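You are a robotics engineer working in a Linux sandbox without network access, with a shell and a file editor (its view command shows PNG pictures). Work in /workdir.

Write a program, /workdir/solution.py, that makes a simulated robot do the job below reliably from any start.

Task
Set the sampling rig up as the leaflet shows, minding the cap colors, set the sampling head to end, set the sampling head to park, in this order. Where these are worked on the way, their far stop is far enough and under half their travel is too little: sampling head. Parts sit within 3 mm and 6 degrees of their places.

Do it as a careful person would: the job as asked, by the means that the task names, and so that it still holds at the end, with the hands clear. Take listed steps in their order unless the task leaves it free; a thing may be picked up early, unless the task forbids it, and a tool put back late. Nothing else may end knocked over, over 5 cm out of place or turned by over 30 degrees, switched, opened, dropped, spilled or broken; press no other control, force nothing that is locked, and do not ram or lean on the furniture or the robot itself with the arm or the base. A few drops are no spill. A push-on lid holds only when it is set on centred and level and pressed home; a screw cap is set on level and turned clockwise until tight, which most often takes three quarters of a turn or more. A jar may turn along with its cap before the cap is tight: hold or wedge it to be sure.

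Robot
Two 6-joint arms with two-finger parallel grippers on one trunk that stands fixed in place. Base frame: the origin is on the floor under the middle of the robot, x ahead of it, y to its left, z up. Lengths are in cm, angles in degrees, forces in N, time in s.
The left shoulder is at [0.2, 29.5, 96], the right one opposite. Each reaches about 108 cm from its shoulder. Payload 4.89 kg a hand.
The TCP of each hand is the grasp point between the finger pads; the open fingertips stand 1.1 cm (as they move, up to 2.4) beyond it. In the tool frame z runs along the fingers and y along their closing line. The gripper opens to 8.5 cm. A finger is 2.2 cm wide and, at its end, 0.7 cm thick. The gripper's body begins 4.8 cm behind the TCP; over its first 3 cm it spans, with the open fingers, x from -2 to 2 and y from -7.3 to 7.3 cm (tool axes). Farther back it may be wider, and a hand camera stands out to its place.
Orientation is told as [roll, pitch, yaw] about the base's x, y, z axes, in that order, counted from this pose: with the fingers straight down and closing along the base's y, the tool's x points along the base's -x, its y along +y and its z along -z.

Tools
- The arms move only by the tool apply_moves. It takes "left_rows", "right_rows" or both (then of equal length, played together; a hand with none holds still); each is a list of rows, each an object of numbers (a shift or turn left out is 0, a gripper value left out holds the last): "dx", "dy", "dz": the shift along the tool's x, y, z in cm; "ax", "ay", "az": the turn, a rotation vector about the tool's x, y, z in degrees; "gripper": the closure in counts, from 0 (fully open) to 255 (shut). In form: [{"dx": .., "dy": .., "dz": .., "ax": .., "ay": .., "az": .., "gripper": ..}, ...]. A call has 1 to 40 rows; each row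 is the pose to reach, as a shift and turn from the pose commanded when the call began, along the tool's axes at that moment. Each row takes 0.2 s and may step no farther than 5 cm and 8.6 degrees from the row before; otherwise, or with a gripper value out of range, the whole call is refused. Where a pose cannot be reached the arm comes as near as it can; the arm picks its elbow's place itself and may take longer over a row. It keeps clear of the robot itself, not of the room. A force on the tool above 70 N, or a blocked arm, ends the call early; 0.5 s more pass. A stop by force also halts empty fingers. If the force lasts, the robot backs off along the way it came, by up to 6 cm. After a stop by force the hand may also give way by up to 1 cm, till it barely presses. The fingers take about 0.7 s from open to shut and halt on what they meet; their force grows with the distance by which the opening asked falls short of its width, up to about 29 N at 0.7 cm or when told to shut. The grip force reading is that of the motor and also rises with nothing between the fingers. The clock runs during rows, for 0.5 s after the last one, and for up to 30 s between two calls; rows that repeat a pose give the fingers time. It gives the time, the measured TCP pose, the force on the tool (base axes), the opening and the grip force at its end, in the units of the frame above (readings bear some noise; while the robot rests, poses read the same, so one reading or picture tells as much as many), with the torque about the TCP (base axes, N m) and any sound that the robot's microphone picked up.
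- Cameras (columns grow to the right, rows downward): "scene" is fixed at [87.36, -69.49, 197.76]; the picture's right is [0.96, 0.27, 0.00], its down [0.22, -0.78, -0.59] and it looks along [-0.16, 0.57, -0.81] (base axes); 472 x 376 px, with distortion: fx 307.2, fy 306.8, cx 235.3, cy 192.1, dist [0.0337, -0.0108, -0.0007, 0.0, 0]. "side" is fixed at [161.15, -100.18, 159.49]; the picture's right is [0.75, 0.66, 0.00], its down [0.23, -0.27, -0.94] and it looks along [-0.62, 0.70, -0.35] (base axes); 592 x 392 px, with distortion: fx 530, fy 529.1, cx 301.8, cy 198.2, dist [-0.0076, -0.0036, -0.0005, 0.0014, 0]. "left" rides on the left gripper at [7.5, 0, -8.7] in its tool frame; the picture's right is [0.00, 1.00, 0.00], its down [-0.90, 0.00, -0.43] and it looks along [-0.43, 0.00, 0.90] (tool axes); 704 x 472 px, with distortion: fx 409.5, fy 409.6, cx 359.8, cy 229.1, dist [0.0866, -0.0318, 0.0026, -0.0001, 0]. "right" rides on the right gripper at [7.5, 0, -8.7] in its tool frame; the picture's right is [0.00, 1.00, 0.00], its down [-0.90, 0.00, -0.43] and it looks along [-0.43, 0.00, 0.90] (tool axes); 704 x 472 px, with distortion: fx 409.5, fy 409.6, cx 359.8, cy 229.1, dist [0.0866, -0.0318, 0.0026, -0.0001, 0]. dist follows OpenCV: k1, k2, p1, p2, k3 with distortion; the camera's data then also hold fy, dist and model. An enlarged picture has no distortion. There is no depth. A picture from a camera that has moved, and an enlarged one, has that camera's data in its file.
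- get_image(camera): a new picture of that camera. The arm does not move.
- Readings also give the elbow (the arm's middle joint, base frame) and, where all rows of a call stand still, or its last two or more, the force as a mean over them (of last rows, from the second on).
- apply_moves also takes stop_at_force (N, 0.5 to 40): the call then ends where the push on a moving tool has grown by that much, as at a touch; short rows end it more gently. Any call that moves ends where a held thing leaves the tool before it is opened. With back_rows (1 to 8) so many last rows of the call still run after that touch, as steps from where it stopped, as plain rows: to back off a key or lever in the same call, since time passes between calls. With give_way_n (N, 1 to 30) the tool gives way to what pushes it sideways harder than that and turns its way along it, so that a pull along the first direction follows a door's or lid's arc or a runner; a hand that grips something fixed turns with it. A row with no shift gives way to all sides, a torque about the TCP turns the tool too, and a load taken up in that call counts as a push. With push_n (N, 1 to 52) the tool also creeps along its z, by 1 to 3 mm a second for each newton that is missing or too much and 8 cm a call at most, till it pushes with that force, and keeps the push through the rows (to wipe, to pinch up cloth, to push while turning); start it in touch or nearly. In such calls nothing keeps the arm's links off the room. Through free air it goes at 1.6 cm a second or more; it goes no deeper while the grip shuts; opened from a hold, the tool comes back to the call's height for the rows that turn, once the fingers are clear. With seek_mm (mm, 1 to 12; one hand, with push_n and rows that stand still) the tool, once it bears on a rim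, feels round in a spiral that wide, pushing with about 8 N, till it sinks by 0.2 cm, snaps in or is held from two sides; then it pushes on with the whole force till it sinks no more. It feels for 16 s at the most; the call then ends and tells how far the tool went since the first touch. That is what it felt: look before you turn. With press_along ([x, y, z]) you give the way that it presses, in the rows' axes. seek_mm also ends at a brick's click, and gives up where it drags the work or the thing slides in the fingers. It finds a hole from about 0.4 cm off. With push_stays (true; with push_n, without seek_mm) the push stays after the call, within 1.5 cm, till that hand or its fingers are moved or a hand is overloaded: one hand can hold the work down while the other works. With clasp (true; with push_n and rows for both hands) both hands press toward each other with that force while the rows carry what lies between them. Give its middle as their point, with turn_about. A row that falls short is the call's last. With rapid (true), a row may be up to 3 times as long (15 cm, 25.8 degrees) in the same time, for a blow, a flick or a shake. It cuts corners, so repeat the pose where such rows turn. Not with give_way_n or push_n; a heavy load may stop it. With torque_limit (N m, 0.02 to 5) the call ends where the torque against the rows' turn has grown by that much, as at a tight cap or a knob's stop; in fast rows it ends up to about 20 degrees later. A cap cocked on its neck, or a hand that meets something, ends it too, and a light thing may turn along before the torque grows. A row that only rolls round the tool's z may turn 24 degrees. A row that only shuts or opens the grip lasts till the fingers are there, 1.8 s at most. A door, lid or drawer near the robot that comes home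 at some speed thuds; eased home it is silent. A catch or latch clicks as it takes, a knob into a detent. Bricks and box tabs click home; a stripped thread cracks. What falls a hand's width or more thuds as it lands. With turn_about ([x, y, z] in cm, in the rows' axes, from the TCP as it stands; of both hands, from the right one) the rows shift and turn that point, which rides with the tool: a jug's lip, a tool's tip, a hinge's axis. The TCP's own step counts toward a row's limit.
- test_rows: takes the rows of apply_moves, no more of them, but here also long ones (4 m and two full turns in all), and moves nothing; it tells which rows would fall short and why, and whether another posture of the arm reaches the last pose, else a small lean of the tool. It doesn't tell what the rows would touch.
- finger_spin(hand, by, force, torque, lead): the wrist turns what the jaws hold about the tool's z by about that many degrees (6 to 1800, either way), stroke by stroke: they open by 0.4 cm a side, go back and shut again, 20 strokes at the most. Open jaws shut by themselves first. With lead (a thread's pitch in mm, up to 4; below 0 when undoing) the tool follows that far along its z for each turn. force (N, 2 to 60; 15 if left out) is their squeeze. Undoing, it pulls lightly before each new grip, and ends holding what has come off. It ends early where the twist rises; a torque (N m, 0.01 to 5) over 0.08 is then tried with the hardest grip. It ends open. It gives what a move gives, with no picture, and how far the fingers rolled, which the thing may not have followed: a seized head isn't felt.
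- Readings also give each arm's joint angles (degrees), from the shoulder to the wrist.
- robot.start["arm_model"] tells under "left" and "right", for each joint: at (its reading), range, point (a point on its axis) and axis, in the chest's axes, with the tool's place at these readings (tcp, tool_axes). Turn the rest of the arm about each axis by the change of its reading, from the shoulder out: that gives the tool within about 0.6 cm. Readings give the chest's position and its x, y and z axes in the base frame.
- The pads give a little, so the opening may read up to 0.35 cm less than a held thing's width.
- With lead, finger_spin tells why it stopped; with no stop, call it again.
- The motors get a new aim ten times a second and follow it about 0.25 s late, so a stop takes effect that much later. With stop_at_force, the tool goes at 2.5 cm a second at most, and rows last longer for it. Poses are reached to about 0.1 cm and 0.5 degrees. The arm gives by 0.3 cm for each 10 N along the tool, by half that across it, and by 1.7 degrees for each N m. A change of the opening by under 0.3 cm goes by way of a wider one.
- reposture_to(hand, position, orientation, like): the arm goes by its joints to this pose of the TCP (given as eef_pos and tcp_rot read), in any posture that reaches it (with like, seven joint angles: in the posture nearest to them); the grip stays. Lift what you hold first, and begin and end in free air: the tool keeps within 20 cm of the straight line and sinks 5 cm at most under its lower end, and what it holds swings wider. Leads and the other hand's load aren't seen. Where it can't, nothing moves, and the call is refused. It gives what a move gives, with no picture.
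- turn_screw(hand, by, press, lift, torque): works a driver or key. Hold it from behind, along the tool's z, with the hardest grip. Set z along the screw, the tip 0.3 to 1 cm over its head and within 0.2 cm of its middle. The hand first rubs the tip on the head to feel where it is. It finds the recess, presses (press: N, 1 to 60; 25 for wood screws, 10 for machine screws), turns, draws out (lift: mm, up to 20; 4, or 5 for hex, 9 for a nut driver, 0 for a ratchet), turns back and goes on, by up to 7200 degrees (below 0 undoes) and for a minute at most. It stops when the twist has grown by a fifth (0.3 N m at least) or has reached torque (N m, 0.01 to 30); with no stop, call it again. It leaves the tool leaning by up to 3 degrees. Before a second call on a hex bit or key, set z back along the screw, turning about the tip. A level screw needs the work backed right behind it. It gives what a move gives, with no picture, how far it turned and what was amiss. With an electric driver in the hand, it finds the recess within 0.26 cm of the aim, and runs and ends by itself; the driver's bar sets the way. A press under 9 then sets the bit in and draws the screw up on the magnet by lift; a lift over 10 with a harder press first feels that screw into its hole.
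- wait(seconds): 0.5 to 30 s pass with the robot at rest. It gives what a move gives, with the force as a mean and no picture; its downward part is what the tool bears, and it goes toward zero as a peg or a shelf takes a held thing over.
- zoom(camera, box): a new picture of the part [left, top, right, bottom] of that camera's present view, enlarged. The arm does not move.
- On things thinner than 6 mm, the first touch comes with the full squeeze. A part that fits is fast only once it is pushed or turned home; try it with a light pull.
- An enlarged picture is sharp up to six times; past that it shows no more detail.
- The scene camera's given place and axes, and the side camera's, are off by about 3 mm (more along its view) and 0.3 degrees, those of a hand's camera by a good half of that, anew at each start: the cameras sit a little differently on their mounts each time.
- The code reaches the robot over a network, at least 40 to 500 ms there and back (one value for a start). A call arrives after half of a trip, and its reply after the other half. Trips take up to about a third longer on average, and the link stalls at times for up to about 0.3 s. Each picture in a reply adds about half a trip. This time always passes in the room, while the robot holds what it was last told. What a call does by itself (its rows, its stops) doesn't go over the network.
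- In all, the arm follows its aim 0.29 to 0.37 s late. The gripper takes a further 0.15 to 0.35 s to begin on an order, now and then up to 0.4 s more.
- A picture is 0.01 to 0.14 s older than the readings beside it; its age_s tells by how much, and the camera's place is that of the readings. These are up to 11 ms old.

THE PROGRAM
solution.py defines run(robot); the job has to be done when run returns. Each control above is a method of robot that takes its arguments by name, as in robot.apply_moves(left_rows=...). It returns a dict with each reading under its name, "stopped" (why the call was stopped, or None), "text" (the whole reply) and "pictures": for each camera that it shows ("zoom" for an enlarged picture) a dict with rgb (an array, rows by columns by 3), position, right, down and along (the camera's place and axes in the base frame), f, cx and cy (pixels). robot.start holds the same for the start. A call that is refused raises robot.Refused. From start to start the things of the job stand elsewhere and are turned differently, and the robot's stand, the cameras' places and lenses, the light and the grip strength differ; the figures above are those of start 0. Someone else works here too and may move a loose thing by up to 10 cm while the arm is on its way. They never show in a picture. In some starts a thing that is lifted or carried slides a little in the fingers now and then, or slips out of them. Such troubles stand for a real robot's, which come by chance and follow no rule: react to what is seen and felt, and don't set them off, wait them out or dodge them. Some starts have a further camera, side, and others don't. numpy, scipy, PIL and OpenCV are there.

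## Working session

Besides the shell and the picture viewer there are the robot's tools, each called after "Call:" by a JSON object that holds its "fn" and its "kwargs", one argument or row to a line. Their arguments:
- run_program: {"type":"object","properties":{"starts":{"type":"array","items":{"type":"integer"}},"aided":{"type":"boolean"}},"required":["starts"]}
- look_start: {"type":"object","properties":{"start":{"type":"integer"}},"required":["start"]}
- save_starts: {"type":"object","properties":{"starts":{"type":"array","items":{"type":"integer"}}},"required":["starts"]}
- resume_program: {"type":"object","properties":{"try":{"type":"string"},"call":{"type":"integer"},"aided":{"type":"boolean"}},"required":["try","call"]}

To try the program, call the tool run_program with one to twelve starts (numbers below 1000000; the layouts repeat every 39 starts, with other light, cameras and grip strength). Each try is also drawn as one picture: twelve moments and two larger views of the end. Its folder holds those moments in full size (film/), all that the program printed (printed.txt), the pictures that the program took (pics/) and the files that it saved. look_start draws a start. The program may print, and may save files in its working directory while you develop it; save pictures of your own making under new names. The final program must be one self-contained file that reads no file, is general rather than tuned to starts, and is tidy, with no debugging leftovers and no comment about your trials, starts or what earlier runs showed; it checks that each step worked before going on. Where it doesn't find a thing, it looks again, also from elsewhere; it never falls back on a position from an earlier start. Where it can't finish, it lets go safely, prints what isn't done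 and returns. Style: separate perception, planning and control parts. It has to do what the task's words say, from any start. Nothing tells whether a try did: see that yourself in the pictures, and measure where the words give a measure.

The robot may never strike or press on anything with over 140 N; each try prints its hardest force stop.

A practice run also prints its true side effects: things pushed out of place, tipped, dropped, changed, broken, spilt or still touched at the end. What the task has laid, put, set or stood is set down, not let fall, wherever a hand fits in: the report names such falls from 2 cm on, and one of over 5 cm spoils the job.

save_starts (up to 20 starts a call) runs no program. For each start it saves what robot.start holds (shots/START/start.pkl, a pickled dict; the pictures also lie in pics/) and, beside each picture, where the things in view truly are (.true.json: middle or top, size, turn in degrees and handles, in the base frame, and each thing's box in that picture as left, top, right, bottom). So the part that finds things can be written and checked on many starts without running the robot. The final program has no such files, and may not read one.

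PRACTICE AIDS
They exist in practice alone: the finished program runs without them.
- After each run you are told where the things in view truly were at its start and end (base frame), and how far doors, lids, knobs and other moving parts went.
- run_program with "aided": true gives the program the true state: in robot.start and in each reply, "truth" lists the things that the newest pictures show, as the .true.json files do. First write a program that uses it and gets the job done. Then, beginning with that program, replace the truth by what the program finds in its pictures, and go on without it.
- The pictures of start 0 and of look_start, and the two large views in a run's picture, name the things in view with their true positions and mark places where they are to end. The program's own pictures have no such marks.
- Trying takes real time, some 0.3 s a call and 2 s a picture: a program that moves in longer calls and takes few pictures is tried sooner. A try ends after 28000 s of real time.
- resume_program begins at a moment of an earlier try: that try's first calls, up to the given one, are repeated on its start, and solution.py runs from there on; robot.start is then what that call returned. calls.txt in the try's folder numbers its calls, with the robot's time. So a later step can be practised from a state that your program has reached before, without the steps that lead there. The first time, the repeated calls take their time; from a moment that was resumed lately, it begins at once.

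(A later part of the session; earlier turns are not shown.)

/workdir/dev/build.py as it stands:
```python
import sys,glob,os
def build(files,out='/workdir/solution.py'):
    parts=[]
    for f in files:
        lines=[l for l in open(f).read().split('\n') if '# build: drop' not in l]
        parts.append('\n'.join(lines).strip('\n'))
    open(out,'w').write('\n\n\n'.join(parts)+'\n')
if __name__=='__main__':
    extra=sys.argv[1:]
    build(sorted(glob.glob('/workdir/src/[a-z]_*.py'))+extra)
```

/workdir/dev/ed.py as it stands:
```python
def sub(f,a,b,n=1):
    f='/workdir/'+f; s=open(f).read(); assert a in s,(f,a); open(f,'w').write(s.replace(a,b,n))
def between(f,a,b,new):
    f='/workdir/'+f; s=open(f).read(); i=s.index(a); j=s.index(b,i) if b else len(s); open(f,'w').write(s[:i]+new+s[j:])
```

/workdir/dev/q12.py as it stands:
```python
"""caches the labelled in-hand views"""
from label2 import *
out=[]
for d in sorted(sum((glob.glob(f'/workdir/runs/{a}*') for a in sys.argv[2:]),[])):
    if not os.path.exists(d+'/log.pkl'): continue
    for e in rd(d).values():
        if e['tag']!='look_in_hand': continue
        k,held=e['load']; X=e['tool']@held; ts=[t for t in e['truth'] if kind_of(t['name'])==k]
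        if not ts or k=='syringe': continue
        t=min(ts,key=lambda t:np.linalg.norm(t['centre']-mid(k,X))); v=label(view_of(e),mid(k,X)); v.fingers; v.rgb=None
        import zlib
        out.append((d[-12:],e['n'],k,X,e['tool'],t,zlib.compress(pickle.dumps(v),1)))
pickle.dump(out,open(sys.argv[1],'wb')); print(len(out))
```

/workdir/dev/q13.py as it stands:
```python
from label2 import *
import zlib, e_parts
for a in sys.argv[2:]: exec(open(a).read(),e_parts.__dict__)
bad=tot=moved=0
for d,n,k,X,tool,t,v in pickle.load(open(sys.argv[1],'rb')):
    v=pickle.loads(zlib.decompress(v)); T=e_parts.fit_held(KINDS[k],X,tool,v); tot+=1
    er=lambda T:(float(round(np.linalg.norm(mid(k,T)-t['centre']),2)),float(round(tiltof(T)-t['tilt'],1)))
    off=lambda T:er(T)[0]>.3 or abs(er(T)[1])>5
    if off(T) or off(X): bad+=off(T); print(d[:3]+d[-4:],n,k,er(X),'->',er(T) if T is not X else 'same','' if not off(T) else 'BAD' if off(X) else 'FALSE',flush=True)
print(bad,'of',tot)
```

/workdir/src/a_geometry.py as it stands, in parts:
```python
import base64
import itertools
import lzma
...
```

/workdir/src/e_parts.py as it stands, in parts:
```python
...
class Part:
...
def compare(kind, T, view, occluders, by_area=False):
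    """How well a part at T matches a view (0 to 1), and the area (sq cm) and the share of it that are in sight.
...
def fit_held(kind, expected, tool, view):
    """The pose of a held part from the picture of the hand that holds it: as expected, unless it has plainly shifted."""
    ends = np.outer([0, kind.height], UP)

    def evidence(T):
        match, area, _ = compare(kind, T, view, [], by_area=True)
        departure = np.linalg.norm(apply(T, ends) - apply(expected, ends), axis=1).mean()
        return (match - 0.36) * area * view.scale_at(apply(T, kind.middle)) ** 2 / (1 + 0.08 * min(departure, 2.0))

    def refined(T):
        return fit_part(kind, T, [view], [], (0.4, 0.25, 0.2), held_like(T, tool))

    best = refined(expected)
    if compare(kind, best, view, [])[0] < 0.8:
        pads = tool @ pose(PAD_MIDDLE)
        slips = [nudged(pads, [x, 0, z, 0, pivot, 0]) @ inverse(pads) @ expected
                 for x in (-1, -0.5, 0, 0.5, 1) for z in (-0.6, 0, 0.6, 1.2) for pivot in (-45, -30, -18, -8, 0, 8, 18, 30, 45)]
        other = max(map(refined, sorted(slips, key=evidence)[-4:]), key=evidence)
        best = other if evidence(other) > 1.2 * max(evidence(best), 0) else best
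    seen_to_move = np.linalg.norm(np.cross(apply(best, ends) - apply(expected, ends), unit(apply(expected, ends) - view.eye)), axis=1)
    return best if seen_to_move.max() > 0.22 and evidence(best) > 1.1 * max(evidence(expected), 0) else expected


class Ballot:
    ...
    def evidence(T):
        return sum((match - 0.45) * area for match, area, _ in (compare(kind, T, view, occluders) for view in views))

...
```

View /workdir/v/a.png

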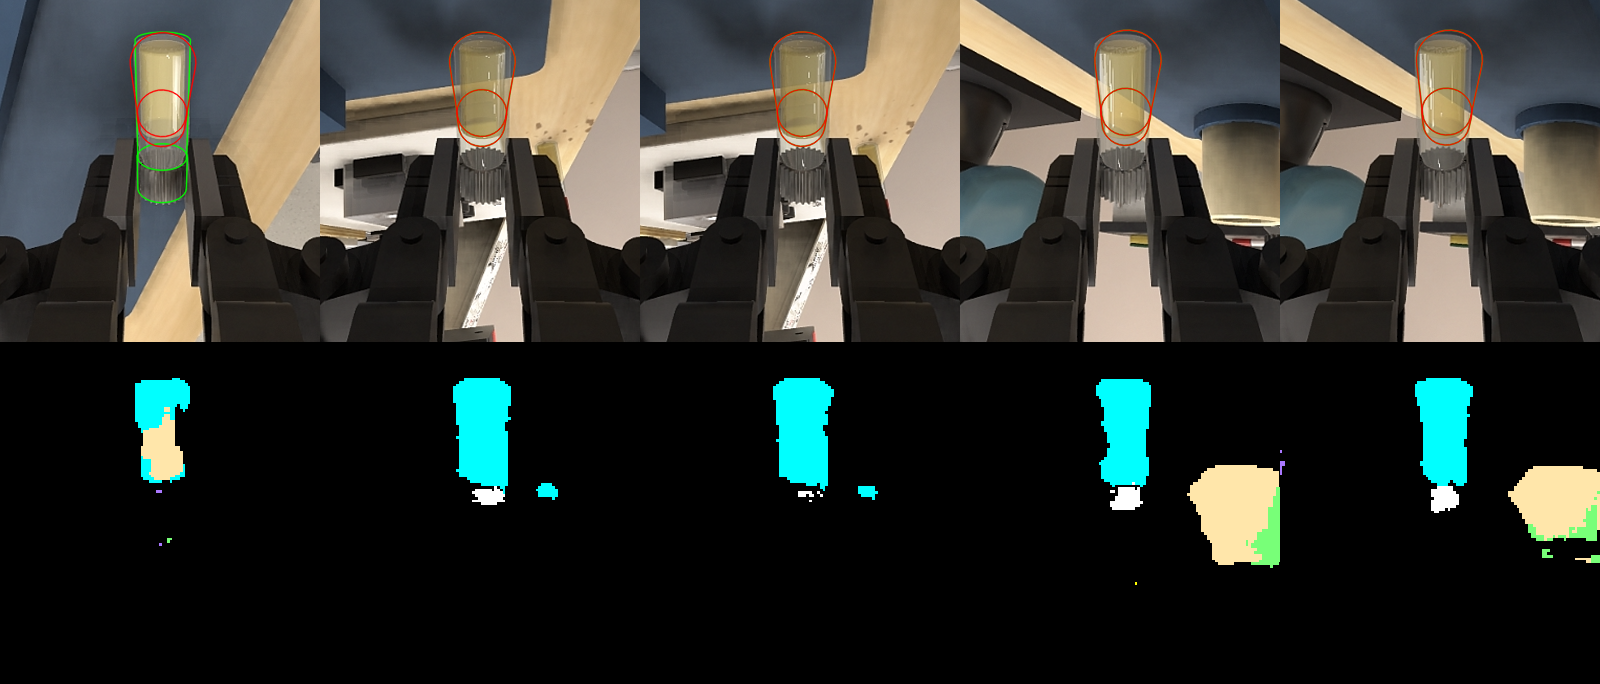

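```bash
cd /workdir/dev; python3 - <<E
from ed import *
sub('src/e_parts.py','''    return best if seen_to_move.max() > 0.22 and evidence(best) > 1.1 * max(evidence(expected), 0) else expected''','''    plain = compare(kind, best, view, [])[0] > 0.62 and evidence(best) > 1.1 * max(evidence(expected), 0)
    return best if plain and seen_to_move.max() > 0.22 else expected''')
E
cd ..; python3 dev/q12.py data/h3.pkl 022; python3 dev/q13.py data/h1.pkl > /tmp/a1.txt & (python3 dev/q13.py data/h2.pkl; python3 dev/q13.py data/h3.pkl) > /tmp/a2.txt; wait; grep -v "same BAD" /tmp/a1.txt /tmp/a2.txt; grep -h "^022" /tmp/a2.txt
```

```text
127
/tmp/a1.txt:/01rt85 265 rinse vial (2.32, -53.9) -> (0.47, -5.5) BAD
/tmp/a1.txt:/01rt90 211 cream cup (0.37, -1.8) -> (0.4, -1.1) BAD
/tmp/a1.txt:021t126 599 orange cup (0.73, -39.8) -> (0.32, -22.4) BAD
/tmp/a1.txt:021t135 305 orange cup (0.86, -28.3) -> (0.4, 1.8) BAD
/tmp/a1.txt:21 of 194
/tmp/a2.txt:020t114 158 red vial (0.61, 0.1) -> (0.31, 1.4) BAD
/tmp/a2.txt:9 of 240
/tmp/a2.txt:5 of 127
022t173 260 rinse vial (0.38, -0.8) -> same BAD
022t178 90 white vial (0.86, 45.0) -> same BAD
022t178 95 white vial (0.87, 45.0) -> same BAD
022t178 103 white vial (0.88, 45.2) -> same BAD
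022t178 108 white vial (0.84, 45.2) -> same BAD
```

```bash
cd /workdir/dev; python3 - <<E
from ed import *
sub('src/a_geometry.py','import base64\n','''"""Sets a sampling rig up as its leaflet shows, then slides the sampling head to END and back to PARK.

The parts of this file, in order:
  geometry and shapes   poses, the arms' kinematics, and the sizes of the hand, the rig and its parts
  perception            finds the rig, reads the leaflet and measures the loose parts, all with the hand cameras
  planning              free routes, viewpoints, grasps, and passing places where one grasp will not do
  control               moves the arms, keeps the picture of the bench up to date, and checks each step
  the job               the order of the steps, and what to do after trouble
  the network's weights
"""

import base64
''')
E
cd ..; python3 dev/build.py; python3 -c "import solution"; head -c 600 src/z_weights.py; echo; grep -n "#" solution.py | grep -v "=====" | awk 'length<170' | grep -v "^[0-9]*:[^ #]\{60,\}" | cut -c1-150 | head -60; wc solution.py; grep -n "open(\|truth\|pickle\|import " solution.py | cut -c1-100 | head -20
```

```text
# =====================================================================================
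# The weights of the network in classify
# =====================================================================================

WEIGHTS = """
{Wp48S^xk9=GL@E0stWa8~^|S5YJf5;ZW<~8eIT0hW=qv%DyO!3VfDU;;QgSx5@Dor}2{*Tean$l98n}r@)Yk8MSW4uK{FXU&-gh3FvNXh^F<$vQSYk#$(Fy
Iij8*2d{NglljI_+W63ZYQBV_6{kp{=ud|?k^v3sK7scbs$#qg!COqU-gqPCO5SE6n8M;b^@Ccd6ye;Rnc_ft&bt}j8yLN`bmsp02j;I<5TwzEqbG$@1C@)y
mIlU&7y)O#FX;gIfn1XT;Y4-}l#ji4VTLwkc^mNyv0I_e_^b5{4LPP@PlAI9t{=inUtmmnASz}oi#oPR?ZyvuQ@}%s^;Hrm{PoYzv%${;P2GH0<u+PJBRcn;
rTpH~
25:# Geometry (cm, degrees; a pose is a 4 x 4 matrix)
185:# Shapes of the hand, the rig and the parts
242:# --- The hand, in tool axes ---
308:# --- The stage: origin in the middle of the plate's top, x toward the gantry, y toward PARK ---
327:# --- The head: origin in the middle of its top, axes as the stage's ---
337:# --- The parts board: origin under its middle on the bench, y toward the stage ---
348:# --- The leaflet: origin in the middle of its foot, x up the page, y to its left, z out of it ---
355:# --- The parts: origin in the middle of the foot, z up ---
406:# Perception: pictures, and fitting solids to their outlines
542:# Perception: the stage, its head, the parts board and the leaflet
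767:# Perception: the loose parts
1112:# Planning: free space, routes and viewpoints
1331:# Planning: what is where, and how to move a part
1338:CHANCE = np.random.default_rng(0)  # varies viewpoints and passing places, so that a second attempt is not like the first
1747:# Control: the arms
1958:# Control: taking the pictures that keep the world up to date
2233:# Control: picking, seating and sliding
2236:NEEDLE_SEARCHES = ([(0, pivot) for pivot in (0, 3, -3, 6, -6, 9, -9)],  # shift along the closing line, turn about it
2436:# The job
2557:# The weights of the network in classify
2562:Iij8*2d{NglljI_+W63ZYQBV_6{kp{=ud|?k^v3sK7scbs$#qg!COqU-gqPCO5SE6n8M;b^@Ccd6ye;Rnc_ft&bt}j8yLN`bmsp02j;I<5TwzEqbG$@1C@)y
2563:mIlU&7y)O#FX;gIfn1XT;Y4-}l#ji4VTLwkc^mNyv0I_e_^b5{4LPP@PlAI9t{=inUtmmnASz}oi#oPR?ZyvuQ@}%s^;Hrm{PoYzv%${;P2GH0<u+PJBRcn;
2565:GWP&LCeeiQPfD_fWNa?F5ccQqTb>io`Jj!TIZLKai%mw#+{H~Fuo5?*C_M?o5WhZ7t&{)ir*8oXRdL)#0uTv`a*B@%7x?f0?WH;78<Jt{wbnU=O<Ob@bj&Q7
2566:UM%4t>`v7JdZxjMr&?8Qhv|lx_QTLh;AdZ_*vz1J#agU{w8c^kz7O;$`2&8G7jOzx7lF4R|I*pdFs^DL5n8_SsFj6}LZ5yBj_bnG5C8BZno6F|lA1a|fA)<9
2568:8~~e`%g4VQ#Y!qKC@*Btp~K{vz34|--zsn1Me;pwqS~_?d${|5pM98;@Os+G2oFh@mCe<uJC;QCnasOF*F{&b5ydpPNi>mBh2|Y{lFk({;st2kPcjiKPGoqB
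2570:TK)v;mo8IaHrr770Y}1W$+RV*4*N=GKd^W#Q{ZAECkK<u;F|-U0RB4&u8s=@9~1HV2o`vYsqPh-iLnSnW(Pe*9x-XU4j}dE;I;wYVS@BicBcy5$XMW>=Vr65
2571:%(_f~#cYd5Wx{Xq<HDNPwa?R<CBM2}D!>Ke0Xu|!G4=gve4?1D4gfo;xF@f~1@kairidto$IFlA)JHX?z#>2f@&ZJ1+VRc2PbI`vR4Gr`oMtC{f?akEp@;RT
2572:+b*s8G_VMygK)u1G#T7oyV<TUQ##m%C~4yr)S5@=?!xI_#B}NSxlLoioZE~}5D`v$gL~d>@tDvpe^F3L`WLf1&WNjD_vdc632%}^Mkf{H+RF=E(;cVF*ls{;
2574:8WwE<*Cs!<&lnrgKg`z#5SQORPrG>_E9U3zqkx=>8bI3gRCu8sN8gFcq-+{p!9zKHa?6e;hs%oRyPhlb1nboas2O<IqYL@PW>P1m`L7vOA)SJ*P5W{S&1%pE
2575:JMa3t@)5V)ixQs|$n*_EA%sJW#E$<#vxz{A-hk*3t_n$^mq0VG-_b`w@BOwlR0w_SKd);U;^i2+4q4u%WOdh2VM9tReEzNPM=++_3REdaRVmO)enpvNhVmf$
2577:l+)A&x#^i6w78}&Iwnb0>kj0-AR&5@mR8=m)C~X8Oz8kkYHQ_jf`n6kU<<V>0j>%AgJ{wHjYFAUQrX@n&;Bv6Fy-p#MXjbX?afa#yX#6~M&*HY{^`AHEqbjk
2581:2Tz7faj(ih<qd<NocJ$^{TZDfcDs#-sT<VeY7`b%Z(yPjsyWiK!OE*1LLlo6c&x}Mxj_KrO5_eP>YwrqG#?@G=Uj5BN^;dt_yEhqE7sUFI8n0Kk+yf;&!UC6
2582:39yNRnG#nHx;kE8%?c_<Azgh#i`$<+*`>obB>(DMTv}3t04lHGZMY_1TwG$;-a7iy41H|bU=6~-^oJlK84Aba-asy2yzor^wN~WJ(JNfiab~fs_`8WjCXY!e
2583:Mg68C5bsL|E@g*4x?<Nl!k%;_Sj#;|V5y0;WjfC{BG*CdH{;*GB4BTp38BV3#jhH^{wvm5&?VPBm0g@;`rTiYZ7dtt@;ewbYh!BhMe|7MFoFg93Wo+llq=r&
2592:#v$#{PI2lI>FdGTY%OS&GQ(j)xU9kE(KCSn`WAZM6!-$YM>b*Hu;hMo84>_B5ub;DYbzt;8B<YJOR$D8;gbE#^pl4}7@1U~?Gayaii`k~ZMUc3od!E3z3|;H
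2598:K+)s?NHmOnr9h7?<Uxszy}F~UwjMi)_(*;zt{+r<5U?cMbu;d=X>>ld744#Y)uArgoJEj9P>7FP{eN1#^ptLn!c^aet>Jw#-S1;zPd)67-w;tEn5S#@=9!gI
2602:W@a5Ine!H?jjvM8RO?G6W2}pkX5f5J!%A!+lxbqjd?Lc6uB#EI&Vo%GI)-A<1nc1r-C-8oJ{YMAqLc4ddpnPh6Q9GG{aCn~EYh{Qb(D)GUOY1TO)nN}fO=W-
2604:SThCB?q@CYIpLymIN9h#3SN#g)%&<>aEYmPOOOdDSn%5~*pV<bdJx1c`F?<-7Rlq+vT#`eQqQaS$&wfU3)Z*GSE=x~s}4(IxAU6kW41-y%|7bTFs@M^V(t$X
2612:_{9;foKaEK(q5#K0z~)h!RW*QGYER(hSWHJ9Wv65<c(Ur^26gYWjrR_%5_K?neh38-0|1!V#Yqo$o=4S_Gwcq^r|)fEq&00tNH&ke)1fBbMZpzLwM05&|7F<
2613:j}P2Seb+U944;23xdPxStH9BkIifX<^)v#%-or+Ydk<wsQ@;%iFGTzVY%>R*wTFh@b=&VU1l+X;w>#W;?O29)q_3iQluvELoNd7fPRn#+M++y*6edu(6dHcy
2616:c9eP(0d~MAg89Evd~lx}WD$DA&S4(G+^;zWvw2}L_+$P}ef4`J7Sfn*=#Awb_pJ}VmqtzE*U>Jq38yaJ>h$2OXi3*Fglc2<s>O+exRDcNFvvcQ#=5T^XN*BP
2617:-RCpPV6?=|I$?~1@g|7%oJTWm;Q!$?s^otyP{CK1x+&xGb2!PSgq-A#BQg0#SF2#rrJ3HLVGu}VTSH=~IzYx1Cn+T)E1$$w00~+vJoO<csFz{P+z>n2sYS%s
2618:8GnJps@CxRJbl~nhV7lye$kT=I>m=<TsEDV;V<v)mpzS?l+yld#vyoi0;}y1urvU`%#S^iFnkQVmD`7@eNXnb$D|HyCkiSvESYt6!-8eMlqE@lsKe38CvN2j
2621:jahzxomNY58uSjf7n`9UMydj)@Wc>a<CW#5-&YEdox_&?bOC7@tsyLRou7!kn+23(a7TpMeMGP(L0hc3dURYG%C*mAC!V?F1)eXdhMDw5GkkwKP<N7Vc|;7}
2623:z@7nfJ@pwRe5mpE3hi>N1i8D?%g>xGF|ejt<5Tk@ag)5U7#F*vE-vcTCP<;OWFd2%hXpi7s;M=Tx?Qz#9_MXzQ1idbZx;eNp>Si4Tu3(*nf8J1WIXdeVrkvt
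2624:<&-K-@${uJ#qe%FjG{ApQAG~U7B0ch^wP6-=JCp)At@Iq8v5%^nzPwRupHWleCO3C^I>z(0{cw6AK#z@(zuBnYxoGD_E}9)-_lE^=tTiOa6|F~`A|{M6O{>x
2625:*f3<48lsEwdlpid#nT2}2(hM?@bhe6y>(sidzzjxJlY0^OK@1AQHRnMqD$6c{C6xNFypX;Z+<#NY~s!8kNtf+&RWdIi2FOQo{4YiIGBEEyUIhbZ8Cc>p`gvQ
2627:0q1zIHpml*<cS#D15-yd-kcp@5QU9>drR^dhK}$gogp}WRSbiUEFRVn|3Ol_b6PDV5#_?EZeVuH^FkpHHT23ls*7@+ewH|qLmyKSnoBUx6i6vomNFin%LR=p
2628:a+SLkjE~Bt;ni`I*kKgl$MENX4Tc<z!@s?KIXPqIlfrou-b$}#14uNWS{Gg7$HP=**hsMP=P|S7&0~FlKnLOJ5$IxwWoPI06z7UhyQ_SXr8YZqJpV`b;Ye)p
2631:_Pj?Q+A-pVtzVbGW!|C(|4#JW7zXa&70rdk2>Vs-@ak|yE@{fVUM<#gUn~Vv!W74jhii|yewthCyZrDr^OC|t5DjZ3#BRaG=^{|aosn-XIOqn`ha7}kh}yd~
2632:#GXq#D7c?x>>2n|oIqN_VPE<7>&nuXQHQHhJ1IDZ=^+0vOlxiiIRoy!^+=YVzUgM|LjF2h_}ciRPcZb+DwXBn&VP2`S)|6!R|OchgJYB)Y{EPM+yS1pz+}uf
2633:)RME7KT#=Z=*&(YxY2La$8oI<W#H$>X(O$r%^APyGG@#YtM@MOK&~JhX^-I(1gUrA$%AdVzJOvKqc10Xxz!$)GSjO3-Y$jH@^|uxEG*PZe<X4rs$q{`0R7uN
2634:UW3T0G{!$uk7E$#bq?_}EupPgEm_#>n{^O^8}KvH5-D)@5UEbloX=yJcra6|Zt{-kBefVoY*F#XsN1{N^Dq=2Ed{&l*EU^W=c+KpqFJ3N+yu;kl7!@g9<IR^
2638:bKtZ1PS1B_HutJouDmt%POiVOH%Ghch*>VO)Z+5eU#8vTt9#-61h05<GcL-VBplIuau-Ipyh$JuG7D&#)Z57dsfieSdSxGEq2c2vQGa}#M0Vw4ZdGa}2*Dx6
2640:sh;HH%iF9WlAgEiGT_K3gqSK!OuD?AWl@e3gmF;6zlbB~2<<14V(9#*joJKmCZrXO@6s@*<WvlW$~3Z29A@?BGLEikV2+af`hilYemPAG+D$52v_iWtOAh;N
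2641:%$!K6JSn1jQ|vzBkC53#<&@HI19x8{&;oTPLQHnr{214ERej_2!WKtVvt4F9r&qYADmA|XpO#9=0{>>uH2O<)Ol$_EF=+h8m<7QHF|Cs72`@>3K#AI2$-s&R
2642:3Hk>)pYR_2xjhb#tQ~2?U#WiyT0{}{a(bUYP{SG5fR8y-TLEw2Ms|~_R%nDpivR02@C?N%yqx~z#nEL5A0i|t5>(-|E1f8)T~CCa5pB*i-H<7oB`Qe4A<{EM
2645:!$I_8@N%Zb8hBHJQkKaLrG34o@}SR0<JFjd>|-Gl12R7f#ojm*^U6BGHMuja=mMgb%BDsv6MubKKgLTm{X(Z;`5Lg0`J`BqqRQVCP$<X8?v6#d;k3Zz|5KaM
2649:1#FUS6s1B))hW*lxlBU_+ZX#MMtxbiGQHR16?qsU7Z!NwN;)&fudTsy7Ad<?VoGUbG)+Vhi`ZW*bM@bVO92hz9x8I8NQaY@_z=#cV;Ed9Sd}%1v;%Zr<O>vV
2650:td#P^bvxiCF{`KP@XCol(m(!eJ0dx{52W<lSxG@TW3cwW@k>VM6~<-1NsJaH9i-&l!xUCm6AGn4s)MbiqcC%x7)Nx5pdn6zAS^7!f84QR@F5Cv!9jI%fNJt^
  3160  16099 201351 solution.py
12:import base64
13:import itertools
14:import lzma
15:from collections import Counter
16:from dataclasses import dataclass, field
17:from functools import cache, cached_property, reduce
19:import cv2
20:import numpy as np
21:from scipy import ndimage
22:from scipy.spatial.transform import Rotation, Slerp
```

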